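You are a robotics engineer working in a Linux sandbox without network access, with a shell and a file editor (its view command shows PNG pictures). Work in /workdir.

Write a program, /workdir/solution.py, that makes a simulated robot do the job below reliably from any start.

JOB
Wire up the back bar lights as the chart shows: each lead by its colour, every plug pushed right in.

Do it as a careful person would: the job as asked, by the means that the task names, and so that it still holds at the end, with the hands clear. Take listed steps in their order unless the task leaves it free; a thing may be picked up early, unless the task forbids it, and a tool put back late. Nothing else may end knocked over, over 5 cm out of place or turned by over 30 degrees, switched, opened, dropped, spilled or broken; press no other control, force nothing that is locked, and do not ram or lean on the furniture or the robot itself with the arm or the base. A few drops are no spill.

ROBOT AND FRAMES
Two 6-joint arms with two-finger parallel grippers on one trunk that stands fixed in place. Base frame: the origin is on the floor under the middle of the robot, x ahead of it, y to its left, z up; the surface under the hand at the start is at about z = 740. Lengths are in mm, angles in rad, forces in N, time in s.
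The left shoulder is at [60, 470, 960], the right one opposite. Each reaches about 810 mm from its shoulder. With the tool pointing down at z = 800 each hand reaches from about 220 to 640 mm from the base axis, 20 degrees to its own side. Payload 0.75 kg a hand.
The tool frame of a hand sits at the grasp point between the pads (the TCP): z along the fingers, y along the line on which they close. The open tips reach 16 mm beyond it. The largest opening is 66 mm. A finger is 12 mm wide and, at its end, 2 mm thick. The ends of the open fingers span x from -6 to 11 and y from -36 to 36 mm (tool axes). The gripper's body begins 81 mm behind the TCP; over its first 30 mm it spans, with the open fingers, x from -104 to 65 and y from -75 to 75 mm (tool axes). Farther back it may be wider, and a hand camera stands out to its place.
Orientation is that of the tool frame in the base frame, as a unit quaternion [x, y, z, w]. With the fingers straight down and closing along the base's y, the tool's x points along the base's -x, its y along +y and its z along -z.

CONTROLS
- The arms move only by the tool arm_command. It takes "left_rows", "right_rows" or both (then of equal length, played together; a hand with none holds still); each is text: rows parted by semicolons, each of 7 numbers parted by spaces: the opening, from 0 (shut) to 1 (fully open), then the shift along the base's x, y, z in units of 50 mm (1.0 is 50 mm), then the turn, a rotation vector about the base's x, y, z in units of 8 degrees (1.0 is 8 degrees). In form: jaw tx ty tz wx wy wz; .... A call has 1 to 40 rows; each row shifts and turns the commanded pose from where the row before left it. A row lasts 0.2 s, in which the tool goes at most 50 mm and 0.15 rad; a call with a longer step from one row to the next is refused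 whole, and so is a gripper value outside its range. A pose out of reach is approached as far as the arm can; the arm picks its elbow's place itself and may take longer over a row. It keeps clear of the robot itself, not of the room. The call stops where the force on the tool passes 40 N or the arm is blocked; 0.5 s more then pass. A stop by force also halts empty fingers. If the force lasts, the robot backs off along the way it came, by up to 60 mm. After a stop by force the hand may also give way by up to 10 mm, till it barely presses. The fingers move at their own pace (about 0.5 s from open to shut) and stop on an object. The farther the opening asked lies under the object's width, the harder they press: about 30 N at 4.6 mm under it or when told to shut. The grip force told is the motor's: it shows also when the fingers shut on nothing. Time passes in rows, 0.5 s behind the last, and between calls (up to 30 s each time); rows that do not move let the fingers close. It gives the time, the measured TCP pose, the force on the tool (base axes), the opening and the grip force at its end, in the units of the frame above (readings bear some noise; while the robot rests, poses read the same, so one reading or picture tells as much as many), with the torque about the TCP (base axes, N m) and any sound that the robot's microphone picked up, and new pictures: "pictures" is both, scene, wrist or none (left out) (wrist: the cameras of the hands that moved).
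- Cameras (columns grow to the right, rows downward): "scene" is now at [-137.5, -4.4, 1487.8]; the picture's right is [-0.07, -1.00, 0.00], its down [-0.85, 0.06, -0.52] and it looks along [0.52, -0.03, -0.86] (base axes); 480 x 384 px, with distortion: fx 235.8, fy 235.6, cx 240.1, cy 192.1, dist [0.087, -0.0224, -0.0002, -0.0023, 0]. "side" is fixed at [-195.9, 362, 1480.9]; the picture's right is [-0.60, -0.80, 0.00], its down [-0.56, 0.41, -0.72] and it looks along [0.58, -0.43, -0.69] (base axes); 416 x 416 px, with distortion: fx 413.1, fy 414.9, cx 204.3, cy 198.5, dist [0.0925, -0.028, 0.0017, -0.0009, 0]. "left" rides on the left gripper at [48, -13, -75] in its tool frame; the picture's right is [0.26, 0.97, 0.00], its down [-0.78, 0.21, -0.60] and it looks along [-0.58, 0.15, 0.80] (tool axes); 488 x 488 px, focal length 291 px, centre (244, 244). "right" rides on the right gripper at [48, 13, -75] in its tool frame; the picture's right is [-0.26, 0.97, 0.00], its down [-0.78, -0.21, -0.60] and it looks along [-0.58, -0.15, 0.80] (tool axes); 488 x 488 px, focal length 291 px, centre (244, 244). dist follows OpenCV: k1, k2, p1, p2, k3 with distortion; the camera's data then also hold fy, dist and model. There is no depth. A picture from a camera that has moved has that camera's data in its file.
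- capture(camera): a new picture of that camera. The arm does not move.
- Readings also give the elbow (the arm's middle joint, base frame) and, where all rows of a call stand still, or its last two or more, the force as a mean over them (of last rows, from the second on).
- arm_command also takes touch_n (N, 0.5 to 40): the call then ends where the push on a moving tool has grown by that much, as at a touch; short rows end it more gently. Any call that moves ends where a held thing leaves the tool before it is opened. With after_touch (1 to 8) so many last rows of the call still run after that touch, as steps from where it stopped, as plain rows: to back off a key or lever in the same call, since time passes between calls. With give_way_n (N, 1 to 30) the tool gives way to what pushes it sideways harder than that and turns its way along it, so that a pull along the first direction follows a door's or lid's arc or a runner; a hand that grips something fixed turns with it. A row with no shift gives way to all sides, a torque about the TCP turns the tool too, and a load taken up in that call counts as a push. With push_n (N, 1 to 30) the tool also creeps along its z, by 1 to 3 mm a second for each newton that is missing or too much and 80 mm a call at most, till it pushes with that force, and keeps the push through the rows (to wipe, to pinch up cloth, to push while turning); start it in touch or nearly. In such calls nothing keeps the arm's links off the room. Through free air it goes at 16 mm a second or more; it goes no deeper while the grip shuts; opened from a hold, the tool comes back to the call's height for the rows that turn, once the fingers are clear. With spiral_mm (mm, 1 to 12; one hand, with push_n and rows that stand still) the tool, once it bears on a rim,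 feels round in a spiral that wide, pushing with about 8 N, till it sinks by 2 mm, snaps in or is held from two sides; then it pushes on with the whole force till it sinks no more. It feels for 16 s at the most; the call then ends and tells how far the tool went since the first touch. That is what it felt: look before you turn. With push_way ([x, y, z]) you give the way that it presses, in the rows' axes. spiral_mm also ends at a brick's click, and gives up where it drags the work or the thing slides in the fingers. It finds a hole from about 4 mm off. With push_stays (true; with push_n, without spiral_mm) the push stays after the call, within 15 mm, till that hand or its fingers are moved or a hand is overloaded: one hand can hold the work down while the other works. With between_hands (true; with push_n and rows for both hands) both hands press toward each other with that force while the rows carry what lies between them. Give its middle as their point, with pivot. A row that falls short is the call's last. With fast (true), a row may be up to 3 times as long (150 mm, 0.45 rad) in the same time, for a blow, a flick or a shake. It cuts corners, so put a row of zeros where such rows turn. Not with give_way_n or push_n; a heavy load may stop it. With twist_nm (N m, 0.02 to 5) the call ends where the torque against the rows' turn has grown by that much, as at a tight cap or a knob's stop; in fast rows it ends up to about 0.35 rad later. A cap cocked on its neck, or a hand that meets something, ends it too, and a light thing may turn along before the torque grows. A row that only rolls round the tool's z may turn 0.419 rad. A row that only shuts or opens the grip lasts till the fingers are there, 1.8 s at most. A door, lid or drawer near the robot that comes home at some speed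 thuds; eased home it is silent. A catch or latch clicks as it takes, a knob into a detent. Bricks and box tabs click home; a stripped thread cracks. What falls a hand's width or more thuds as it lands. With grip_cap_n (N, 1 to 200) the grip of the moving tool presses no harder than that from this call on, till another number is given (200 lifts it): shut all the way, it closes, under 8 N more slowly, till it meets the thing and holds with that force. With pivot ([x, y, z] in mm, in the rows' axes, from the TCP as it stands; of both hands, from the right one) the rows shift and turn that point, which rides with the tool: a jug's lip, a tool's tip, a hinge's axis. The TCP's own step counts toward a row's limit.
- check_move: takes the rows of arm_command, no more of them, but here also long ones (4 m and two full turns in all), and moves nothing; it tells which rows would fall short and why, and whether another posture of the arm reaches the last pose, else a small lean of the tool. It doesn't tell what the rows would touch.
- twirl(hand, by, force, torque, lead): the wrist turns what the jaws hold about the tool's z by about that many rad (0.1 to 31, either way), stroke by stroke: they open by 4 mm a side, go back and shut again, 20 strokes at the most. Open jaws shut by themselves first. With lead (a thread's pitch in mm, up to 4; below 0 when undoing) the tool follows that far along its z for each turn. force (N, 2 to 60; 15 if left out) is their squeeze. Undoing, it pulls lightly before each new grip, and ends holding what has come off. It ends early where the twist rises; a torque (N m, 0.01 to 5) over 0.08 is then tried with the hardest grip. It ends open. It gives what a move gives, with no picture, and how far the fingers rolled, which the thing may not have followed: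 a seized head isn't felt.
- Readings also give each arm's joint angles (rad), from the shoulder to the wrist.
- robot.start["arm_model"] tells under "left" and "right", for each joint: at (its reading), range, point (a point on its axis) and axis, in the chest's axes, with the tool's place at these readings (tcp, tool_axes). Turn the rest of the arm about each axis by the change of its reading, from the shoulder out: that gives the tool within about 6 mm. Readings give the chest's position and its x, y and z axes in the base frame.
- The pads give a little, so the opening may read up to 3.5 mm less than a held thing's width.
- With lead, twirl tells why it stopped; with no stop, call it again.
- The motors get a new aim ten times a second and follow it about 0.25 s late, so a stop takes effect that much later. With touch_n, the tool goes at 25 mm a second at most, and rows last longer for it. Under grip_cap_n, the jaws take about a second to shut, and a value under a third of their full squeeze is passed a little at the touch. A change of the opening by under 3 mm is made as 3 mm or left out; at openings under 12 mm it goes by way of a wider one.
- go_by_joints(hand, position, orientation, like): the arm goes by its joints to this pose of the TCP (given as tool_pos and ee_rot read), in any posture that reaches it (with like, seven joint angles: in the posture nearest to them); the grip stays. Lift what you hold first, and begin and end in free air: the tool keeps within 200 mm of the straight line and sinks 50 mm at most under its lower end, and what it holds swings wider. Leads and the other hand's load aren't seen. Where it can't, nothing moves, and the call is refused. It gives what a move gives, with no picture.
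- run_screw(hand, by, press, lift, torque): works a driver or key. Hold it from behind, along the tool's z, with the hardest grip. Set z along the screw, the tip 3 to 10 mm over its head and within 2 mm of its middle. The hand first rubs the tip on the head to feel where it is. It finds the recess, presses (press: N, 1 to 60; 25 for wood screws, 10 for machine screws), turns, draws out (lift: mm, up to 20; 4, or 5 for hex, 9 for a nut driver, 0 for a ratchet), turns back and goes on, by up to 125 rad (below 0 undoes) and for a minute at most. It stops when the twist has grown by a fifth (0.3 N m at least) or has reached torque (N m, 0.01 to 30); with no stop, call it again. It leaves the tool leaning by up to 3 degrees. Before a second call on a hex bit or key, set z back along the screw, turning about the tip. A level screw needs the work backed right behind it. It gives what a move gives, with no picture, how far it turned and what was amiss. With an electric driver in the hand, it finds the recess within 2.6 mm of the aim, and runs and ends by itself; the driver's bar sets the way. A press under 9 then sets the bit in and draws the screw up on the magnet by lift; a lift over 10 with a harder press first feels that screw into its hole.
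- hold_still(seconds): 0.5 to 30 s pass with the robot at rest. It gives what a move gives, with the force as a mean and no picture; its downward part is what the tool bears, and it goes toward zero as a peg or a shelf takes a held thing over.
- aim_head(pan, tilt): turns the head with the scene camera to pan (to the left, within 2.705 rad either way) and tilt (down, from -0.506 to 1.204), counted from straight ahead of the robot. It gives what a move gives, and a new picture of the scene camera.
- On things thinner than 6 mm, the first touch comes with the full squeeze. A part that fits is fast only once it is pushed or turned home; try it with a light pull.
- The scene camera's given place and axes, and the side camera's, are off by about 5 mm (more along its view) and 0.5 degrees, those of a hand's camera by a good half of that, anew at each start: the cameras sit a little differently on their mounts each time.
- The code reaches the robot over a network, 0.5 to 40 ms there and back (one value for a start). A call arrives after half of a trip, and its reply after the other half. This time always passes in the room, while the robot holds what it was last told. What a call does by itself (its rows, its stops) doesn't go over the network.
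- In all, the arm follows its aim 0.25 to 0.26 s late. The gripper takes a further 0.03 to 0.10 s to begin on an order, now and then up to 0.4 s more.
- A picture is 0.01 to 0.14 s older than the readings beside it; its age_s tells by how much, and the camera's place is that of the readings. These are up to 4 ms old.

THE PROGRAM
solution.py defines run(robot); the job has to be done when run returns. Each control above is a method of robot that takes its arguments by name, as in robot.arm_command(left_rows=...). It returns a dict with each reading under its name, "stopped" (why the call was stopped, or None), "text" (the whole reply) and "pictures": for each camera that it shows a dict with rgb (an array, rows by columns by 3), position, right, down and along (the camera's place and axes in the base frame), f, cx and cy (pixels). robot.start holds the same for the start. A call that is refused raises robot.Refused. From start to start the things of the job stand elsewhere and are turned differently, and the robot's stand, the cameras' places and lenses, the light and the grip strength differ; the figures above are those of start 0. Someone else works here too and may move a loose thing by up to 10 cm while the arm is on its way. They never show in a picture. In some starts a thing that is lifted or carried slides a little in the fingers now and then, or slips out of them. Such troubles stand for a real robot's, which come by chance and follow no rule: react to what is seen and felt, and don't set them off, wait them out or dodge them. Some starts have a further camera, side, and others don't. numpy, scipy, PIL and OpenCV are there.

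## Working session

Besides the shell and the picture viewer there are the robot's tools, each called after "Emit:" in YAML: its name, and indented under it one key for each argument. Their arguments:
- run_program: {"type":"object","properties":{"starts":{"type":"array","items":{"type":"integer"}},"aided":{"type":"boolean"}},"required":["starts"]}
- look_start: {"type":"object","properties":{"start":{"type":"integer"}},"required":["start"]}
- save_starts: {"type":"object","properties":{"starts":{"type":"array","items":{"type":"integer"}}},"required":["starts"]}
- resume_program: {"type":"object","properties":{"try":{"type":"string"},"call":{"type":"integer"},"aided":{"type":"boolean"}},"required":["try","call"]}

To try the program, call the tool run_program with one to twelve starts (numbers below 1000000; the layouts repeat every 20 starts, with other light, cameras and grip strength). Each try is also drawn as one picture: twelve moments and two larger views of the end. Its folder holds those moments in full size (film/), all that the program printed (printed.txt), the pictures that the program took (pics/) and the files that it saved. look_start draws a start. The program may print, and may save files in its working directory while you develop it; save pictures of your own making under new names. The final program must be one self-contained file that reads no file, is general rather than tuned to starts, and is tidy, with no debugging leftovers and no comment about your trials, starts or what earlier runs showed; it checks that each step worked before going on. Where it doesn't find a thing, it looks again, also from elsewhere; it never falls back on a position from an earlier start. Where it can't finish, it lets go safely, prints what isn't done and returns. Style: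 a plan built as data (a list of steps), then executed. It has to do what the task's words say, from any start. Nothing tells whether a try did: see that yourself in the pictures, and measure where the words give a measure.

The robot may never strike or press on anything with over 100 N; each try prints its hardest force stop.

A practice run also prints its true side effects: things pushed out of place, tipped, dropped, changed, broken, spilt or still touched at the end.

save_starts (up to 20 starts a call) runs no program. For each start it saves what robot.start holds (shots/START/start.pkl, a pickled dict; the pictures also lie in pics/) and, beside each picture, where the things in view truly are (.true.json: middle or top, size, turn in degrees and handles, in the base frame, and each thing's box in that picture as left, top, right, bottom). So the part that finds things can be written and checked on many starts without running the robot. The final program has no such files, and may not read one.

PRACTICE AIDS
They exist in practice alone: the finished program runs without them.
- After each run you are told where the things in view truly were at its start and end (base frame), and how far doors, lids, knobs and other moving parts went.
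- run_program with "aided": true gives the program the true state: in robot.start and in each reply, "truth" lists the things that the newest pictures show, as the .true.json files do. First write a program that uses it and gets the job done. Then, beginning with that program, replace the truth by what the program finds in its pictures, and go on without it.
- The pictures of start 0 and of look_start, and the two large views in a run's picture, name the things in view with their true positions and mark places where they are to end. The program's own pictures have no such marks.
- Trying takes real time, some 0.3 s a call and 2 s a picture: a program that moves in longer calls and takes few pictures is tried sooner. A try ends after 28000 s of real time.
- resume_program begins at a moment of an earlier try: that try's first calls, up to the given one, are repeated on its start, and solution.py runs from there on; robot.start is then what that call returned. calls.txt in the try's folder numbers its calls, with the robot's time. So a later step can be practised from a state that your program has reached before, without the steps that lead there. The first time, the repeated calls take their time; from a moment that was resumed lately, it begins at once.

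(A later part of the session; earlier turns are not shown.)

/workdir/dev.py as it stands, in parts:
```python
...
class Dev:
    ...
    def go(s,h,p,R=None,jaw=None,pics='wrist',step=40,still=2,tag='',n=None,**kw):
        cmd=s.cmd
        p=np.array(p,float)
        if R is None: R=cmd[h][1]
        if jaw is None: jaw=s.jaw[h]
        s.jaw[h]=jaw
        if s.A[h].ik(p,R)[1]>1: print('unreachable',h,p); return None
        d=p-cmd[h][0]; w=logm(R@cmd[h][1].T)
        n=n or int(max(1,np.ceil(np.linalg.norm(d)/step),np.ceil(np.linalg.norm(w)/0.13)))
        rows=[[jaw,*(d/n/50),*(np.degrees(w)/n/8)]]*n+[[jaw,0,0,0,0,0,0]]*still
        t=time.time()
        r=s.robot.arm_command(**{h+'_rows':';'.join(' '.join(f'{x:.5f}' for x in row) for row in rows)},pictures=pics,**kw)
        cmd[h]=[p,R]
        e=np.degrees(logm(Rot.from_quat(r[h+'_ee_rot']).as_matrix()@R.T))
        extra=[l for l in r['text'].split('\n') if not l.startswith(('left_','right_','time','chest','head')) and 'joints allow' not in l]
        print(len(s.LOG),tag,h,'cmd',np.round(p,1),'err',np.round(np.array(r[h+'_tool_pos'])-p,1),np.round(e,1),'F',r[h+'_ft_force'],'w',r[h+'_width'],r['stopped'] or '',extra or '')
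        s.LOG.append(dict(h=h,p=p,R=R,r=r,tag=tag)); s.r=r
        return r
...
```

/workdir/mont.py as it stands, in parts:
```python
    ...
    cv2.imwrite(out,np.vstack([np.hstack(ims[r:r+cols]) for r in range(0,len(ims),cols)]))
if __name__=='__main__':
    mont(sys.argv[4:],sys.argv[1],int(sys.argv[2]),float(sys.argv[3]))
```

```bash
cd /workdir; ls runs; grep fr runs/003_start0/printed.txt | cut -c1-150 | head -64; grep -c unreach runs/003_start0/printed.txt; grep -h "\['" runs/00[34]*/printed.txt | cut -c1-300
```

```text
002_start0
003_start0
003_start7
3 sfm right cmd [ 437.4 -373.2  850. ] err [-45.2  10.2 -39.3] [ -6.4 -14.9  -5.9] F [-0.7, -0.2, -3.8] w 66.1  ["right hand out of reach, approached 
46 fr right cmd [ 420. -100.  790.] err [-31.5   1.4 -25.2] [ -9.4 -14.   -9. ] F [-8.9, -8.8, 18.5] w 63.8  
47 fr right cmd [ 423. -100.  790.] err [-34.3   1.4 -25.1] [ -9.6 -14.   -8.8] F [-10.1, -12.7, 19.9] w 63.8  
48 fr right cmd [ 426. -100.  790.] err [-36.7   2.  -24.9] [ -9.8 -14.   -8.3] F [-13.5, -18.1, 22.0] w 63.5  
49 fr right cmd [ 429. -100.  790.] err [-37.9   4.6 -24.7] [ -9.8 -14.   -7.9] F [-12.5, -15.8, 20.9] w 63.5  
50 fr right cmd [ 432. -100.  790.] err [-39.7   6.2 -24.8] [ -9.8 -14.   -7.6] F [-13.7, -16.1, 20.1] w 63.8  
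51 fr right cmd [ 435. -100.  790.] err [-41.8   7.  -24.9] [ -9.6 -14.   -7.6] F [-14.0, -16.3, 22.9] w 63.5  
52 fr right cmd [ 432. -100.  790.] err [-38.7   7.1 -24.9] [ -9.6 -14.   -7.6] F [-11.1, -12.1, 20.0] w 63.8  
53 fr right cmd [ 429. -100.  790.] err [-35.7   7.1 -25. ] [ -9.5 -14.   -7.7] F [-6.8, -4.2, 15.9] w 63.8  
54 fr right cmd [ 426. -100.  790.] err [-32.9   7.  -25.2] [ -9.2 -14.1  -8.1] F [-4.9, -2.9, 14.7] w 64.2  
55 fr right cmd [ 423. -100.  790.] err [-30.2   6.8 -25.3] [ -8.9 -14.4  -8.1] F [-1.6, 1.0, 13.5] w 64.6  
56 fr right cmd [ 420. -100.  790.] err [-27.7   6.4 -25.6] [ -8.5 -14.6  -8.5] F [1.4, 3.7, 10.4] w 65.4  
57 fr right cmd [ 417. -100.  790.] err [-24.9   6.2 -25.6] [ -8.3 -14.6  -8.8] F [4.2, 5.1, 8.8] w 65.7  
58 fr right cmd [ 414. -100.  790.] err [-22.3   5.9 -25.7] [ -7.9 -14.6  -9.2] F [7.4, 9.0, 7.6] w 66.1  
59 fr right cmd [ 411. -100.  790.] err [-20.3   5.6 -26. ] [ -7.7 -14.7  -9.3] F [9.3, 10.9, 6.0] w 66.1  
60 fr right cmd [ 408. -100.  790.] err [-19.    4.5 -26. ] [ -7.6 -14.8  -9.5] F [10.4, 10.5, 5.7] w 66.1  
61 fr right cmd [ 405. -100.  790.] err [-18.    3.4 -26. ] [ -7.6 -14.6  -9.4] F [9.9, 9.1, 5.2] w 66.1  
62 fr right cmd [ 408. -100.  790.] err [-21.1   3.4 -26. ] [ -7.6 -14.6  -9.4] F [6.6, 4.8, 5.9] w 66.1  
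63 fr right cmd [ 411. -100.  790.] err [-24.1   3.4 -25.9] [ -7.7 -14.6  -9.5] F [1.3, -5.7, 10.3] w 66.1  
64 fr right cmd [ 414. -100.  790.] err [-26.8   3.5 -25.8] [ -8.  -14.5  -8.9] F [-0.5, -7.1, 12.0] w 65.7  
65 fr right cmd [ 417. -100.  790.] err [-29.2   4.  -25.7] [ -8.3 -14.4  -8.7] F [-4.3, -10.3, 13.5] w 65.4  
66 fr right cmd [ 420. -100.  790.] err [-31.9   4.2 -25.5] [ -8.5 -14.4  -8.2] F [-6.6, -11.6, 16.1] w 65.0  
67 fr right cmd [420. -97. 790.] err [-31.8   1.9 -25.2] [ -9.2 -14.3  -8.4] F [-9.8, -14.8, 18.8] w 64.2  
68 fr right cmd [420. -94. 790.] err [-31.7  -0.5 -25.2] [ -9.5 -14.1  -8.5] F [-11.6, -19.3, 20.1] w 63.5  
69 fr right cmd [420. -91. 790.] err [-30.6  -1.7 -24.9] [ -9.5 -14.2  -8.9] F [-12.4, -19.8, 22.4] w 63.1  
70 fr right cmd [420. -88. 790.] err [-29.4  -2.  -25. ] [ -9.5 -14.2  -9. ] F [-10.8, -20.4, 22.0] w 63.5  
71 fr right cmd [420. -85. 790.] err [-28.6  -2.9 -24.8] [ -9.6 -14.3  -9.1] F [-10.4, -20.3, 20.8] w 63.5  
72 fr right cmd [420. -88. 790.] err [-28.6   0.1 -24.9] [ -9.6 -14.3  -9.1] F [-6.5, -7.6, 18.6] w 63.5  
73 fr right cmd [420. -91. 790.] err [-28.8   2.7 -25.2] [ -9.1 -14.4  -8.8] F [-3.7, -1.7, 16.1] w 63.8  
74 fr right cmd [420. -94. 790.] err [-28.7   5.2 -25.4] [ -8.8 -14.5  -8.6] F [-2.9, 0.4, 14.0] w 64.2  
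75 fr right cmd [420. -97. 790.] err [-29.    7.8 -25.6] [ -8.4 -14.5  -8.3] F [1.6, 4.7, 10.4] w 65.4  
76 fr right cmd [ 420. -100.  790.] err [-29.1  10.5 -25.8] [ -8.  -14.6  -8.2] F [3.6, 7.9, 8.9] w 65.7  
77 fr right cmd [ 420. -103.  790.] err [-29.1  13.  -25.9] [ -7.7 -14.6  -7.8] F [6.2, 10.4, 6.0] w 66.1  
78 fr right cmd [ 420. -106.  790.] err [-29.7  15.  -26.2] [ -7.4 -14.6  -7.6] F [5.8, 11.9, 4.4] w 66.1  
79 fr right cmd [ 420. -109.  790.] err [-30.6  16.4 -26. ] [ -7.4 -14.7  -7.5] F [6.4, 13.3, 5.2] w 66.1  
80 fr right cmd [ 420. -112.  790.] err [-31.9  17.3 -25.9] [ -7.4 -14.6  -7.1] F [5.9, 13.2, 4.0] w 66.1  
81 fr right cmd [ 420. -115.  790.] err [-32.9  18.4 -25.9] [ -7.3 -14.7  -7.1] F [6.0, 13.5, 5.3] w 66.1  
82 fr right cmd [ 420. -112.  790.] err [-32.9  15.3 -26. ] [ -7.4 -14.5  -7.1] F [2.3, 0.9, 6.7] w 66.1  
83 fr right cmd [ 420. -109.  790.] err [-33.   12.1 -25.7] [ -7.7 -14.3  -7.2] F [-1.9, -3.7, 9.3] w 66.1  
84 fr right cmd [ 420. -106.  790.] err [-33.    9.3 -25.6] [ -8.1 -14.3  -7.6] F [-4.3, -7.8, 12.4] w 65.7  
85 fr right cmd [ 420. -103.  790.] err [-32.8   6.9 -25.4] [ -8.5 -14.2  -7.8] F [-6.4, -11.1, 15.8] w 65.0  
86 fr right cmd [ 420. -100.  790.] err [-32.6   4.3 -25.6] [ -8.8 -14.3  -8.1] F [-8.3, -13.2, 17.3] w 64.6  
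87 fr right cmd [ 420. -100.  793.] err [-32.6   4.2 -28.6] [ -8.9 -14.3  -8.1] F [-5.4, -9.3, 14.0] w 64.6  
88 fr right cmd [ 420. -100.  796.] err [-32.6   4.1 -31.5] [ -8.9 -14.2  -8. ] F [-4.1, -6.4, 11.1] w 65.0  
89 fr right cmd [ 420. -100.  799.] err [-32.6   3.8 -34.3] [ -9.1 -14.   -7.9] F [0.2, 0.2, 5.9] w 65.4  
90 fr right cmd [ 420. -100.  802.] err [-32.6   3.8 -36.8] [ -9.4 -13.9  -7.8] F [0.5, -0.5, 3.4] w 65.7  
91 fr right cmd [ 420. -100.  805.] err [-32.6   3.6 -39.6] [ -9.5 -13.7  -7.6] F [3.8, 4.4, -2.1] w 66.1  
92 fr right cmd [ 420. -100.  802.] err [-32.6   3.6 -36.6] [ -9.5 -13.6  -7.6] F [1.7, 3.1, 0.3] w 66.1  
93 fr right cmd [ 420. -100.  799.] err [-32.6   3.7 -33.7] [ -9.6 -13.6  -7.4] F [1.4, 3.3, 3.2] w 65.7  
94 fr right cmd [ 420. -100.  796.] err [-32.6   3.8 -30.8] [ -9.3 -13.6  -7.6] F [-0.4, 0.3, 6.3] w 65.4  
95 fr right cmd [ 420. -100.  793.] err [-32.6   4.1 -28. ] [ -9.2 -13.7  -7.7] F [-5.6, -5.9, 12.7] w 65.0  
96 fr right cmd [ 420. -100.  790.] err [-32.7   4.5 -25.3] [ -9.1 -14.   -7.8] F [-7.6, -9.1, 16.6] w 64.2  
97 fr right cmd [ 420. -100.  787.] err [-32.8   4.8 -22.6] [ -8.9 -14.3  -8. ] F [-9.4, -11.5, 21.2] w 63.8  
98 fr right cmd [ 420. -100.  784.] err [-32.9   4.9 -19.4] [ -8.9 -14.4  -8.2] F [-13.0, -17.0, 27.0] w 63.5  
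99 fr right cmd [ 420. -100.  781.] err [-33.3   4.5 -15.9] [ -9.  -14.8  -8.5] F [-2.2, -2.2, 3.8] w 65.0 stopped in row 2 (right hand): the force on
100 fr right cmd [ 420. -100.  778.] err [-33.3   4.8 -13.1] [ -8.8 -14.7  -8.7] F [-3.0, -1.8, 5.2] w 65.4  ['stops so far: 1, the hardest at 40 N']
101 fr right cmd [ 420. -100.  775.] err [-33.1   5.3 -10.3] [ -8.5 -14.8  -8.7] F [-4.0, -6.8, 9.2] w 65.4  ['stops so far: 1, the hardest at 40 N']
102 fr right cmd [ 420. -100.  778.] err [-33.1   5.3 -13.2] [ -8.6 -14.8  -8.9] F [-4.6, -5.5, 5.4] w 65.4  ['stops so far: 1, the hardest at 40 N']
103 fr right cmd [ 420. -100.  781.] err [-33.    5.3 -16.1] [ -8.7 -14.8  -8.5] F [-2.1, -3.5, 2.1] w 65.4  ['stops so far: 1, the hardest at 40 N']
104 fr right cmd [ 420. -100.  784.] err [-32.9   5.2 -19. ] [ -8.9 -14.8  -8.6] F [-0.4, 0.0, 0.8] w 65.7  ['stops so far: 1, the hardest at 40 N']
105 fr right cmd [ 420. -100.  787.] err [-33.2   4.8 -22. ] [ -9.  -14.5  -8.4] F [3.4, 5.9, -4.7] w 66.1  ['stops so far: 1, the hardest at 40 N']
106 fr right cmd [ 420. -100.  790.] err [-33.6   4.6 -24.1] [ -9.4 -14.3  -8.1] F [4.1, 8.1, -7.8] w 66.1  ['stops so far: 1, the hardest at 40 N']
132 sfm left cmd [408.9 109.  800. ] err [22.2 36.8  7.5] [2.5 0.6 6.5] F [-4.2, 6.6, 2.0] w 66.1 stopped in row 4 (left hand): the force on the tool 
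152 fr left cmd [420. 100. 790.] err [22.7 52.2 15.3] [3.9 1.3 8.9] F [0.3, -4.7, 3.3] w 66.1 stopped in row 15 (left hand): the force on the tool pas
0
34 sfm right cmd [388.6 -12.6 800. ] err [-22.7  -4.3 -33.7] [-13.6  -9.5  -9.9] F [-3.5, -17.9, 7.0] w 65.7  ['right hand out of reach, approached as far as the arm can: row 2 (row 2: joint 2 at its end (1 is at the shoulder); short by 5.0 mm and 0.017 rad)']
99 fr right cmd [ 420. -100.  781.] err [-33.3   4.5 -15.9] [ -9.  -14.8  -8.5] F [-2.2, -2.2, 3.8] w 65.0 stopped in row 2 (right hand): the force on the tool passed its limit at 40 N (the readings are from after the stop); the commanded pose is now the measured one ['stops so far: 1, the hardest a
100 fr right cmd [ 420. -100.  778.] err [-33.3   4.8 -13.1] [ -8.8 -14.7  -8.7] F [-3.0, -1.8, 5.2] w 65.4  ['stops so far: 1, the hardest at 40 N']
101 fr right cmd [ 420. -100.  775.] err [-33.1   5.3 -10.3] [ -8.5 -14.8  -8.7] F [-4.0, -6.8, 9.2] w 65.4  ['stops so far: 1, the hardest at 40 N']
102 fr right cmd [ 420. -100.  778.] err [-33.1   5.3 -13.2] [ -8.6 -14.8  -8.9] F [-4.6, -5.5, 5.4] w 65.4  ['stops so far: 1, the hardest at 40 N']
103 fr right cmd [ 420. -100.  781.] err [-33.    5.3 -16.1] [ -8.7 -14.8  -8.5] F [-2.1, -3.5, 2.1] w 65.4  ['stops so far: 1, the hardest at 40 N']
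104 fr right cmd [ 420. -100.  784.] err [-32.9   5.2 -19. ] [ -8.9 -14.8  -8.6] F [-0.4, 0.0, 0.8] w 65.7  ['stops so far: 1, the hardest at 40 N']
105 fr right cmd [ 420. -100.  787.] err [-33.2   4.8 -22. ] [ -9.  -14.5  -8.4] F [3.4, 5.9, -4.7] w 66.1  ['stops so far: 1, the hardest at 40 N']
106 fr right cmd [ 420. -100.  790.] err [-33.6   4.6 -24.1] [ -9.4 -14.3  -8.1] F [4.1, 8.1, -7.8] w 66.1  ['stops so far: 1, the hardest at 40 N']
107  right cmd [ 300. -450.  950.] err [-31.1  11.3 -11.6] [-11.2 -14.6  -3.5] F [5.7, 2.7, -0.3] w 66.1  ['stops so far: 1, the hardest at 40 N']
108 sfm left cmd [407.3 356.3 800. ] err [-2.   0.8  0.2] [-0.6  0.2 -0.4] F [-4.1, 2.3, 5.2] w 66.1  ['stops so far: 1, the hardest at 40 N']
109 sfm left cmd [434.9 355.3 850. ] err [-4.7 -0.4 -4.8] [-0.3  0.9  0.1] F [-2.9, 0.6, -4.2] w 66.1  ['stops so far: 1, the hardest at 40 N']
110 sfm left cmd [399.6 363.2 900. ] err [-2.5  2.4 -5.5] [-0.2  1.5  0.5] F [0.5, 0.2, -4.9] w 66.1  ['stops so far: 1, the hardest at 40 N']
111 sfm left cmd [413.8 380.9 790. ] err [1.1 0.9 4.8] [-0.1 -0.6  0.3] F [-1.5, -0.5, 1.7] w 66.1  ['stops so far: 1, the hardest at 40 N']
112 sfm left cmd [392.9 324.7 800. ] err [1.5 0.5 2.7] [-0.7 -0.2 -0.2] F [1.7, -1.0, 2.0] w 66.1  ['stops so far: 1, the hardest at 40 N']
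113 sfm left cmd [419.3 318.1 850. ] err [-3.   1.5  0.3] [ 0.1 -0.1 -0.2] F [-7.4, 4.3, 0.6] w 66.1  ['stops so far: 1, the hardest at 40 N']
114 sfm left cmd [395.3 320.3 900. ] err [-3.9  1.  -7.7] [ 0.5  0.9 -0.3] F [1.1, -0.2, -5.1] w 66.1  ['stops so far: 1, the hardest at 40 N']
115 sfm left cmd [415.5 336.4 790. ] err [0.  0.9 3.4] [-0.6 -0.4 -0.3] F [0.3, -0.8, 3.3] w 66.1  ['stops so far: 1, the hardest at 40 N']
116 sfm left cmd [408.8 292.8 800. ] err [-2.2  3.8  1. ] [-0.3  0.1 -0.7] F [-4.0, 4.3, 3.2] w 66.1  ['stops so far: 1, the hardest at 40 N']
117 sfm left cmd [417.4 269.2 850. ] err [-4.6  2.5 -7.5] [ 0.5  0.5 -0.4] F [-1.6, 0.0, -5.4] w 66.1  ['stops so far: 1, the hardest at 40 N']
118 sfm left cmd [385.  276.9 900. ] err [-3.3  1.8 -7.3] [ 0.5  1.  -0. ] F [0.4, -0.9, -4.8] w 66.1  ['stops so far: 1, the hardest at 40 N']
119 sfm left cmd [427.4 270.8 790. ] err [0.8 1.6 1.6] [-0.5 -0.4  0.1] F [1.5, -2.2, 3.4] w 66.1  ['stops so far: 1, the hardest at 40 N']
120 sfm left cmd [382.7 249.5 800. ] err [-1.3  1.6 -3.4] [-0.1  0.4 -0. ] F [5.3, -5.5, -5.6] w 66.1  ['stops so far: 1, the hardest at 40 N']
121 sfm left cmd [433.2 249.3 850. ] err [-3.3  2.9 -2.1] [-0.4  0.7 -0.1] F [-7.1, 3.9, 0.5] w 66.1  ['stops so far: 1, the hardest at 40 N']
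122 sfm left cmd [385.6 240.2 900. ] err [ -1.8   4.6 -10. ] [ 0.3  1.1 -0. ] F [1.1, -0.7, -6.6] w 66.1  ['stops so far: 1, the hardest at 40 N']
123 sfm left cmd [428.1 248.9 790. ] err [0.6 2.7 3.6] [-0.2 -0.2 -0. ] F [1.3, -1.7, 3.7] w 66.1  ['stops so far: 1, the hardest at 40 N']
124 sfm left cmd [402.3 180.3 800. ] err [-3.5  1.7  1.2] [-0.2  0.1 -0.4] F [-4.5, 4.5, 4.2] w 66.1  ['stops so far: 1, the hardest at 40 N']
125 sfm left cmd [431.8 177.6 850. ] err [-4.1  2.3 -3.9] [-0.   0.7  0. ] F [-5.1, 3.8, -1.0] w 66.1  ['stops so far: 1, the hardest at 40 N']
126 sfm left cmd [394.2 202.4 900. ] err [-2.6  2.4 -9.8] [ 1.2  1.  -0.6] F [-0.1, 0.1, -4.4] w 66.1  ['stops so far: 1, the hardest at 40 N']
127 sfm left cmd [413.8 177.2 790. ] err [1.4 1.8 1.9] [ 0.2 -0.4  0.2] F [0.7, -0.9, 3.8] w 66.1  ['stops so far: 1, the hardest at 40 N']
128 sfm left cmd [399.  144.9 800. ] err [-2.1  3.9 -2.1] [ 0.2 -0.3 -0.2] F [-2.9, 5.4, 2.8] w 66.1  ['stops so far: 1, the hardest at 40 N']
129 sfm left cmd [419.5 151.3 850. ] err [ -4.9   4.6 -15.3] [1.1 1.  0. ] F [0.1, 0.6, -5.7] w 66.1  ['stops so far: 1, the hardest at 40 N']
130 sfm left cmd [403.7 132.8 900. ] err [-1.2  1.3 -2.3] [-0.1 -0.2 -0.1] F [-5.7, 5.0, -0.5] w 66.1  ['stops so far: 1, the hardest at 40 N']
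131 sfm left cmd [434.2 144.7 790. ] err [-2.8  0.6 13.1] [-1.  -0.5  2.1] F [-15.7, 8.5, 30.9] w 66.1  ['stops so far: 1, the hardest at 40 N']
132 sfm left cmd [408.9 109.  800. ] err [22.2 36.8  7.5] [2.5 0.6 6.5] F [-4.2, 6.6, 2.0] w 66.1 stopped in row 4 (left hand): the force on the tool passed its limit at 47 N (the readings are from after the stop); the commanded pose is now the measured one ['stops so far: 2, the hardest at 47 N', '
133 sfm left cmd [428.1 104.7 850. ] err [22.6 34.8  7.9] [4.6 1.6 5.4] F [-9.0, 9.6, 0.5] w 66.1  ['stops so far: 2, the hardest at 47 N']
134 sfm left cmd [405.   96.5 900. ] err [21.7 35.8 -6.3] [ 6.9 -0.   4.2] F [1.5, -1.0, -4.6] w 66.1  ['stops so far: 2, the hardest at 47 N']
135 sfm left cmd [433.4  99.6 790. ] err [20.2 28.  23.4] [2.4 2.  5.1] F [-15.9, 15.2, 21.0] w 63.5  ['stops so far: 2, the hardest at 47 N']
136 sfm left cmd [382.6  61.3 800. ] err [49.  53.1 17.8] [ 1.5 -0.7 10.6] F [-0.2, 12.4, 9.7] w 65.7  ['stops so far: 2, the hardest at 47 N']
137 sfm left cmd [419.7  63.9 850. ] err [21.  39.3 -9.1] [5.7 4.  5.7] F [2.6, -2.6, -4.5] w 66.1  ['stops so far: 2, the hardest at 47 N']
138 sfm left cmd [392.5  56.2 900. ] err [23.1 35.9 -6.8] [7.3 1.8 4.5] F [-0.7, -0.1, -5.4] w 66.1  ['stops so far: 2, the hardest at 47 N']
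139 sfm left cmd [410.   62.3 790. ] err [25.6 33.1 11.6] [2.9 0.  6.4] F [-0.1, -1.1, 3.5] w 66.1  ['stops so far: 2, the hardest at 47 N']
140 sfm left cmd [401.1  19.6 800. ] err [23.2 36.2 -1. ] [ 3.  -0.1  6.8] F [4.4, -7.3, -2.9] w 66.1  ['stops so far: 2, the hardest at 47 N']
141 sfm left cmd [422.7  24.4 850. ] err [24.6 34.3  5.9] [4.6 1.3 5.5] F [-9.0, 12.6, 0.5] w 66.1  ['stops so far: 2, the hardest at 47 N']
142 sfm left cmd [402.6  22.4 900. ] err [23.5 34.9 -7.5] [7.4 1.9 4.5] F [16.4, -18.6, 0.7] w 66.1  ['stops so far: 2, the hardest at 47 N']
143 sfm left cmd [431.    3.8 790. ] err [22.9 28.9 27. ] [2.9 0.8 5.3] F [-15.1, 16.4, 21.1] w 63.1  ['stops so far: 2, the hardest at 47 N']
144 sfm left cmd [350. 100. 860.] err [23.6 36.5 -2. ] [1.5 4.8 5.5] F [9.3, -11.4, -2.0] w 66.1  ['stops so far: 2, the hardest at 47 N']
145 sfm left cmd [350. 250. 860.] err [24.6 34.7  5.4] [0.4 5.2 5.9] F [7.3, -5.6, -2.8] w 66.1  ['stops so far: 2, the hardest at 47 N']
146 sfm left cmd [350. 100. 860.] err [25.  35.5  9.8] [1.7 4.  5.9] F [-7.5, 9.5, -0.2] w 66.1  ['stops so far: 2, the hardest at 47 N']
147 sfm left cmd [350. 250. 860.] err [24.  34.   5.5] [2.2 4.7 6. ] F [8.7, -6.1, -2.5] w 66.1  ['stops so far: 2, the hardest at 47 N']
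148 sfm left cmd [350. 100. 860.] err [23.5 37.8  7.6] [ 3.1 -2.3  5.5] F [-5.6, 5.5, 1.3] w 66.1  ['stops so far: 2, the hardest at 47 N']
149 sfm left cmd [350. 250. 860.] err [23.  33.5  5.7] [ 3.  -1.7  5.3] F [7.5, -4.8, -2.1] w 66.1  ['stops so far: 2, the hardest at 47 N']
150 sfm left cmd [350. 100. 860.] err [23.  37.3  7.5] [ 1.1 -3.1  5.5] F [-7.3, 6.2, 0.5] w 66.1  ['stops so far: 2, the hardest at 47 N']
151 sfm left cmd [350. 250. 860.] err [24.3 34.1  3.4] [ 1.3 -2.2  5.4] F [8.3, -3.6, -3.4] w 66.1  ['stops so far: 2, the hardest at 47 N']
152 fr left cmd [420. 100. 790.] err [22.7 52.2 15.3] [3.9 1.3 8.9] F [0.3, -4.7, 3.3] w 66.1 stopped in row 15 (left hand): the force on the tool passed its limit at 40 N (the readings are from after the stop); the commanded pose is now the measured one ['stops so far: 3, the hardest at 47 N', 'sto
153  left cmd [300. 450. 950.] err [20.8 48.6 16.1] [6.9 2.2 5.7] F [1.3, 0.4, -4.6] w 66.1  ['stops so far: 3, the hardest at 47 N']
101 fr right cmd [ 420. -100.  775.] err [-36.3   7.7 -16.6] [ -9.2 -14.9  -9. ] F [-3.3, -2.1, 5.0] w 64.6 stopped in row 2 (right hand): the force on the tool passed its limit at 40 N (the readings are from after the stop); the commanded pose is now the measured one ['stops so far: 1, the hardest 
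102 fr right cmd [ 420. -100.  778.] err [-36.4   7.5 -19.4] [ -9.3 -14.8  -8.9] F [-1.3, 2.1, 0.1] w 65.4  ['stops so far: 1, the hardest at 40 N']
103 fr right cmd [ 420. -100.  781.] err [-36.4   7.3 -22.2] [ -9.4 -14.7  -8.7] F [1.6, 5.2, -3.5] w 65.7  ['stops so far: 1, the hardest at 40 N']
104 fr right cmd [ 420. -100.  784.] err [-36.5   7.1 -25.1] [ -9.5 -14.7  -8.6] F [4.4, 7.9, -6.4] w 66.1  ['stops so far: 1, the hardest at 40 N']
105 fr right cmd [ 420. -100.  787.] err [-36.8   6.9 -26.1] [ -9.5 -14.5  -8.5] F [2.9, 8.2, -7.8] w 66.1  ['stops so far: 1, the hardest at 40 N']
106 fr right cmd [ 420. -100.  790.] err [-36.8   7.6 -25.1] [ -9.3 -14.4  -8.5] F [3.3, 7.3, -6.6] w 66.1  ['stops so far: 1, the hardest at 40 N']
107  right cmd [ 300. -450.  950.] err [-37.3  12.8 -11.1] [-11.7 -15.   -3.3] F [2.5, 1.5, -1.6] w 66.1  ['stops so far: 1, the hardest at 40 N']
108 sfm left cmd [407.3 356.3 800. ] err [-6.6  1.9  5.5] [-0.4  0.1 -0.4] F [-3.2, 2.5, 3.6] w 66.1  ['stops so far: 1, the hardest at 40 N']
109 sfm left cmd [434.9 355.3 850. ] err [-7.1  0.5  0.4] [-0.6  0.2  0. ] F [-5.1, 1.9, -1.6] w 66.1  ['stops so far: 1, the hardest at 40 N']
110 sfm left cmd [399.6 363.2 900. ] err [-7.3  3.4 -4. ] [-0.8  1.5  0.8] F [0.9, -0.3, -6.3] w 66.1  ['stops so far: 1, the hardest at 40 N']
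111 sfm left cmd [413.8 380.9 790. ] err [-0.9  1.1  4.6] [-0.2 -1.1  0.2] F [0.7, -1.3, 3.0] w 66.1  ['stops so far: 1, the hardest at 40 N']
112 sfm left cmd [392.9 324.7 800. ] err [-1.8  1.6  1.7] [-0.7 -0.1 -0.6] F [4.7, -2.1, -1.3] w 66.1  ['stops so far: 1, the hardest at 40 N']
113 sfm left cmd [419.3 318.1 850. ] err [-3.9  1.4  1.7] [-0.2 -0.4 -0.3] F [-6.9, 3.7, -0.2] w 66.1  ['stops so far: 1, the hardest at 40 N']
114 sfm left cmd [395.3 320.3 900. ] err [-6.5  2.1 -5.2] [ 0.6  0.4 -0.5] F [-0.1, 0.0, -6.2] w 66.1  ['stops so far: 1, the hardest at 40 N']
115 sfm left cmd [415.5 336.4 790. ] err [-1.6 -0.1  7.2] [-0.8 -0.6 -0.4] F [0.4, -1.2, 3.4] w 66.1  ['stops so far: 1, the hardest at 40 N']
116 sfm left cmd [408.8 292.8 800. ] err [-5.5  2.8  3.9] [-0.2 -0.3 -0.9] F [-4.0, 5.5, 3.4] w 66.1  ['stops so far: 1, the hardest at 40 N']
117 sfm left cmd [417.4 269.2 850. ] err [-5.8  4.7 -4.2] [ 0.5  0.2 -0.1] F [-1.5, 1.3, -4.2] w 66.1  ['stops so far: 1, the hardest at 40 N']
118 sfm left cmd [385.  276.9 900. ] err [-4.1  2.9 -7.3] [ 0.4  0.8 -0.3] F [-0.4, -0.8, -5.2] w 66.1  ['stops so far: 1, the hardest at 40 N']
119 sfm left cmd [427.4 270.8 790. ] err [0.7 2.7 5.1] [-0.4 -0.5 -0.1] F [1.9, -0.7, 4.0] w 66.1  ['stops so far: 1, the hardest at 40 N']
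120 sfm left cmd [382.7 249.5 800. ] err [-2.2  5.5 -2.6] [-0.3  0.1 -0.6] F [4.9, -4.8, -5.0] w 66.1  ['stops so far: 1, the hardest at 40 N']
121 sfm left cmd [433.2 249.3 850. ] err [-6.   2.1  2.1] [-0.7  0.4 -0.4] F [-7.3, 4.1, -0.7] w 66.1  ['stops so far: 1, the hardest at 40 N']
122 sfm left cmd [385.6 240.2 900. ] err [-6.2  4.3 -7.9] [ 0.2  1.  -0.2] F [0.0, -1.0, -5.7] w 66.1  ['stops so far: 1, the hardest at 40 N']
123 sfm left cmd [428.1 248.9 790. ] err [-2.   5.   5.7] [-0.5 -0.6  0.1] F [0.8, -2.3, 4.3] w 66.1  ['stops so far: 1, the hardest at 40 N']
124 sfm left cmd [402.3 180.3 800. ] err [-6.1  5.   0.3] [-0.2 -0.3 -0.5] F [-4.2, 6.1, 3.4] w 66.1  ['stops so far: 1, the hardest at 40 N']
125 sfm left cmd [431.8 177.6 850. ] err [-5.8  5.6 -3.7] [-0.3  0.6  0.1] F [-6.5, 4.6, -1.7] w 66.1  ['stops so far: 1, the hardest at 40 N']
126 sfm left cmd [394.2 202.4 900. ] err [-4.3  4.4 -8.2] [ 1.1  0.5 -0.1] F [-0.5, 1.2, -4.1] w 66.1  ['stops so far: 1, the hardest at 40 N']
127 sfm left cmd [413.8 177.2 790. ] err [0.1 1.6 6.1] [ 0.1 -0.5  0.1] F [0.7, -0.4, 3.8] w 66.1  ['stops so far: 1, the hardest at 40 N']
128 sfm left cmd [399.  144.9 800. ] err [-1.6  3.7 -0.3] [ 0.3 -0.8 -0.2] F [-3.8, 6.3, 3.2] w 66.1  ['stops so far: 1, the hardest at 40 N']
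129 sfm left cmd [419.5 151.3 850. ] err [ -5.9   5.3 -12.6] [1.2 0.8 0.1] F [0.6, -0.5, -6.7] w 66.1  ['stops so far: 1, the hardest at 40 N']
130 sfm left cmd [403.7 132.8 900. ] err [-6.3  1.5 -0.3] [-0.2 -0.4  0.1] F [-8.5, 7.9, -1.3] w 66.1  ['stops so far: 1, the hardest at 40 N']
131 sfm left cmd [434.2 144.7 790. ] err [-5.   1.8 12.1] [-0.9 -0.3  1.4] F [-12.6, 5.2, 25.6] w 66.1  ['stops so far: 1, the hardest at 40 N']
132 sfm left cmd [408.9 109.  800. ] err [20.6 40.   6.9] [ 1.2 -0.5  5.8] F [-12.5, 20.2, 24.8] w 66.1  ['stops so far: 1, the hardest at 40 N']
133 sfm left cmd [428.1 104.7 850. ] err [-4.9  0.4 -1.7] [ 0.2 -0.3 -0.5] F [-8.6, 10.6, 0.4] w 66.1  ['stops so far: 1, the hardest at 40 N']
134 sfm left cmd [405.   96.5 900. ] err [ -5.6   1.1 -13.3] [0.7 1.1 0. ] F [-1.4, 0.1, -4.3] w 66.1  ['stops so far: 1, the hardest at 40 N']
135 sfm left cmd [433.4  99.6 790. ] err [-13.    1.8  16.3] [ 0.8  0.5 -1.9] F [-0.9, -2.4, 5.6] w 64.6 stopped in row 11 (left hand): the force on the tool passed its limit at 41 N (the readings are from after the stop); the commanded pose is now the measured one ['stops so far: 2, the hardest at 
136 sfm left cmd [382.6  61.3 800. ] err [-13.8   1.5  17.5] [ 0.3  0.8 -2.6] F [-5.2, 10.2, 1.8] w 66.1  ['stops so far: 2, the hardest at 41 N']
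137 sfm left cmd [419.7  63.9 850. ] err [-12.8   6.    3. ] [ 1.3  1.2 -1.6] F [1.8, -1.9, -5.0] w 66.1  ['stops so far: 2, the hardest at 41 N']
138 sfm left cmd [392.5  56.2 900. ] err [-13.   -0.8   6.1] [ 0.3  1.4 -1.5] F [0.8, -1.5, -3.3] w 66.1  ['stops so far: 2, the hardest at 41 N']
139 sfm left cmd [410.   62.3 790. ] err [-8.6  1.  22.7] [-0.4  0.9 -2.2] F [-0.2, -2.4, 3.6] w 66.1  ['stops so far: 2, the hardest at 41 N']
140 sfm left cmd [401.1  19.6 800. ] err [-10.5   3.3  16.1] [ 0.6  1.5 -2. ] F [2.1, -5.6, 0.9] w 66.1  ['stops so far: 2, the hardest at 41 N']
141 sfm left cmd [422.7  24.4 850. ] err [-10.6   0.6  16.5] [-0.4  0.5 -2.5] F [-10.7, 16.9, -1.2] w 66.1  ['stops so far: 2, the hardest at 41 N']
142 sfm left cmd [402.6  22.4 900. ] err [-10.   -0.4   1.8] [ 0.4  1.4 -1.8] F [0.1, -0.3, -3.8] w 66.1  ['stops so far: 2, the hardest at 41 N']
143 sfm left cmd [431.    3.8 790. ] err [-11.7   2.2  16.7] [-0.4  0.9 -2.6] F [-9.5, 16.3, 0.8] w 66.1  ['stops so far: 2, the hardest at 41 N']
144 sfm left cmd [350. 100. 860.] err [-11.4  -1.3   9.3] [ 1.7  0.1 -2.5] F [8.1, -13.2, -2.0] w 66.1  ['stops so far: 2, the hardest at 41 N']
145 sfm left cmd [350. 250. 860.] err [-12.2  -1.2  16.5] [ 1.   0.2 -1.9] F [6.5, -7.9, -2.6] w 66.1  ['stops so far: 2, the hardest at 41 N']
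146 sfm left cmd [350. 100. 860.] err [-11.3   2.3  17.8] [-0.2 -0.6 -1.9] F [-6.2, 8.7, 0.0] w 66.1  ['stops so far: 2, the hardest at 41 N']
147 sfm left cmd [350. 250. 860.] err [-13.   -3.4  17.2] [ 0.2 -0.2 -1.8] F [5.9, -7.5, -1.4] w 66.1  ['stops so far: 2, the hardest at 41 N']
148 sfm left cmd [350. 100. 860.] err [-11.9   1.5  18.2] [ 0.3  1.9 -2.1] F [-5.0, 5.7, 0.4] w 66.1  ['stops so far: 2, the hardest at 41 N']
149 sfm left cmd [350. 250. 860.] err [-9.6 -3.7 17.1] [ 0.4  2.5 -2.1] F [7.1, -6.1, -2.0] w 66.1  ['stops so far: 2, the hardest at 41 N']
150 sfm left cmd [350. 100. 860.] err [-11.4   0.5  18.8] [ 0.8  1.8 -2. ] F [-6.1, 7.5, -1.1] w 66.1  ['stops so far: 2, the hardest at 41 N']
151 sfm left cmd [350. 250. 860.] err [-10.2  -0.3  14.2] [ 0.9  2.5 -2.4] F [8.1, -5.2, -1.7] w 66.1  ['stops so far: 2, the hardest at 41 N']
152 fr left cmd [420. 100. 790.] err [-11.8   2.8  18.6] [ 0.1  0.8 -2.5] F [-4.1, 7.6, 2.5] w 66.1  ['stops so far: 2, the hardest at 41 N']
153  left cmd [300. 450. 950.] err [-13.   -2.6  16.9] [-1.7  1.5 -1.9] F [0.1, -0.8, -5.7] w 66.1  ['stops so far: 2, the hardest at 41 N']
```

```bash
cd /workdir; cat > sfm.py <<'EOF'
import sys,cv2,pickle,numpy as np,scipy.sparse as sp,scipy.sparse.linalg as spl
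from kin import *
def cam(p): return np.array(p['position']),Rot.from_matrix(np.array([p['right'],p['down'],p['along']]).T).as_matrix()
def load(run):
    st,L=pickle.load(open(run+'/log.pkl','rb'))
    V=[]
    for i,l in enumerate(L):
        r=l['r'];h=l['h']
        if h in r['pictures']:
            p=r['pictures'][h];c,R=cam(p)
            V.append(dict(i=i,h=h,tag=l['tag'],rgb=p['rgb'],c=c,R=R,f=p['f'],r=r,cmd=(l['p'],l['R'])))
    return st,V
def ba(C,R,X,obs,f,C0,R0,iters=15,ws=(0.02,0.5),plane=None):
    ci,pi,uv=obs
    nc=len(C);npt=len(X)
    for it in range(iters):
        d=X[pi]-C[ci];Y=np.einsum('nji,nj->ni',R[ci],d)
        z=np.maximum(Y[:,2],20);pr=Y[:,:2]/z[:,None]*f
        e=pr-uv;en=np.linalg.norm(e,axis=1)
        s=max(0.5,8*0.6**it);w=1/np.sqrt(1+(en/s)**2)
        JY=np.zeros((len(e),2,3));JY[:,0,0]=JY[:,1,1]=f/z;JY[:,:,2]=-pr/z[:,None]
        JX=np.einsum('nij,nkj->nik',JY,R[ci])*w[:,None,None]
        Jw=np.cross(JX,d[:,None,:])
        Jc=np.concatenate([-JX,Jw],2)
        n=len(e);rows=np.arange(2*n).reshape(n,2,1)
        A=sp.csr_matrix((Jc.ravel(),(np.broadcast_to(rows,Jc.shape).ravel(),np.broadcast_to(ci[:,None,None]*6+np.arange(6),Jc.shape).ravel())),shape=(2*n,6*nc))
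        B=sp.csr_matrix((JX.ravel(),(np.broadcast_to(rows,JX.shape).ravel(),np.broadcast_to(pi[:,None,None]*3+np.arange(3),JX.shape).ravel())),shape=(2*n,3*npt))
        ew=(e*w[:,None]).ravel()
        H=np.zeros((npt,3,3));np.add.at(H,pi,np.einsum('nij,nik->njk',JX,JX));H+=np.eye(3)*1e-4
        gp=B.T@ew
        Hi=sp.bsr_matrix((np.linalg.inv(H),np.arange(npt),np.arange(npt+1)))
        pw=np.tile([ws[0]]*3+[ws[1]]*3,nc)**2
        pe=np.hstack([C-C0,Rot.from_matrix(R@R0.transpose(0,2,1)).as_rotvec()]).ravel()
        W=A.T@B
        S=(A.T@A-W@Hi@W.T).toarray()+np.diag(pw)
        dc=np.linalg.solve(S,-(A.T@ew+pw*pe-W@(Hi@gp)))
        dp=-Hi@(gp+W.T@dc);dc=dc.reshape(-1,6)
        C=C+dc[:,:3];R=Rot.from_rotvec(dc[:,3:]).as_matrix()@R;X=X+dp.reshape(-1,3)
    print('ba',len(en),np.median(en),(en<1).mean())
    return C,R,X,en
if __name__=='__main__':
    run=sys.argv[1];st,V=load(run)
    sift=cv2.SIFT_create(contrastThreshold=0.012)
    M={}
    for h in('left','right'):
        g=np.percentile([v['rgb'].max(2) for v in V if v['h']==h],85,axis=0)
        M[h]=cv2.erode((g>70).astype(np.uint8),np.ones((17,17),np.uint8))
    for v in V:
        g=cv2.cvtColor(v['rgb'],cv2.COLOR_RGB2GRAY)
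        k,d=sift.detectAndCompute(g,M[v['h']])
        v['k']=np.array([x.pt for x in k])+0.25-244;d=np.sqrt(d/d.sum(1,keepdims=True));v['d']=d.astype(np.float32)
    f=V[0]['f'];off=np.cumsum([0]+[len(v['k']) for v in V]);par=np.arange(off[-1])
    E=[]
    for a in range(len(V)):
        for b in range(a):
            A,B=V[a],V[b]
            if np.linalg.norm(A['c']-B['c'])>260: continue
            S=A['d']@B['d'].T;j=S.argmax(1);s1=S[np.arange(len(j)),j];back=S.argmax(0)
            S[np.arange(len(j)),j]=0;s2=S.max(1)
            ok=(back[j]==np.arange(len(j)))&((2-2*s1)<0.6*(2-2*s2))
            i=np.nonzero(ok)[0];j=j[ok]
            if len(i)<15: continue
            Em,inl=cv2.findEssentialMat(A['k'][i]/f,B['k'][j]/f,np.eye(3),cv2.RANSAC,0.999,1.0/f)
            if inl is None or inl.sum()<12: continue
            inl=inl.ravel()>0
            E+=[(s,off[a]+x,off[b]+y) for s,x,y in zip(s1[i[inl]],i[inl],j[inl])]
    img=np.repeat(np.arange(len(V)),np.diff(off));K=np.vstack([v['k'] for v in V])
    grp={}
    def find(x):
        while par[x]!=x: par[x]=par[par[x]];x=par[x]
        return x
    for s,x,y in sorted(E,reverse=True):
        x,y=find(x),find(y)
        if x==y: continue
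        gx=grp.get(x,{img[x]:x});gy=grp.get(y,{img[y]:y})
        if gx.keys()&gy.keys(): continue
        par[y]=x;grp[x]={**gx,**gy};grp.pop(y,None)
    C0=np.array([v['c'] for v in V]);R0=np.array([v['R'] for v in V])
    X=[];ci=[];pi=[];uv=[]
    for g in grp.values():
        if len(g)<3: continue
        c=np.array(list(g));u=K[list(g.values())]
        d=np.einsum('nij,nj->ni',R0[c],np.c_[u/f,np.ones(len(u))]);d/=np.linalg.norm(d,axis=1)[:,None]
        if (d@d.T).min()>0.99: continue
        P=np.eye(3)-d[:,:,None]*d[:,None,:];x=np.linalg.solve(P.sum(0),np.einsum('nij,nj->i',P,C0[c]))
        dep=((x-C0[c])*d).sum(1)
        if dep.min()<50 or dep.max()>900: continue
        ci+=list(c);pi+=[len(X)]*len(c);uv+=list(u);X.append(x)
    obs=(np.array(ci),np.array(pi),np.array(uv))
    C,R,X,en=ba(C0,R0,np.array(X),obs,f,C0,R0,25)
    cnt=np.bincount(obs[0][en<1],minlength=len(V));print(cnt)
    pickle.dump((C,R,X,obs,en),open(run+'/sfm.pkl','wb'))
EOF
(time python3 sfm.py runs/003_start0 & python3 sfm.py runs/003_start7; wait) 2>&1 | tail -30
```

```text
ba 45569 0.20194555779296325 0.8240031600430117
[ 46 156 142  74 127 138  55 173 145  43  93 155  75  57 253 218 128 109
 146 206 183 290 141 161  50 124 281 220 112 239 313 218 226 152 265 269
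 231  67  72 170 118  40  20  27   7 383 381 391 390 381 372 385 379 362
 373 367 366 375 351 358 375 357 396 402 411 391 389 375 385 363 372 356
 343 370 320 358 348 373 390 383 353 374 382 370 387 400 396 438 388 371
 387 386 387 393 382 402 386 413 395 387 375 393 394 378 379 403  72 204
 210  39  85 255 213  72  78 243 291  82  95 280 243  73 112 252 292 103
  96 198 341 231 249 220 326 138 143 178 354 168 335 163 329 116  66  34
  79  38 242 210  68 115 113]

real	7m11.992s
user	7m5.124s
sys	0m0.904s
ba 50632 0.21426017299778718 0.8158081845473218
[ 29 153 113  62 131 151  76 122 114  41 111 188  82  48 345 199 178 111
 146 174 286 347 200 115  84 139 311 180 135 267 497 304 274 173 445 466
 337  31  20 158  69  33  14  35  10 398 384 382 367 381 361 374 390 389
 386 384 374 352 384 380 357 361 349 402 372 407 385 370 371 380 372 354
 373 334 377 362 360 384 380 383 371 379 381 375 383 380 391 408 369 378
 385 402 394 382 393 389 394 360 371 379 382 343 352 388 380 351  85 208
 291  45 141 260 207  60  78 275 319  73 112 388 322  77 226 364 301  87
  86 230 376 390 478 228 544 107 205 324 506 455 548 337 450 293  84  55
 150 110 158 185  79  93 433]
```

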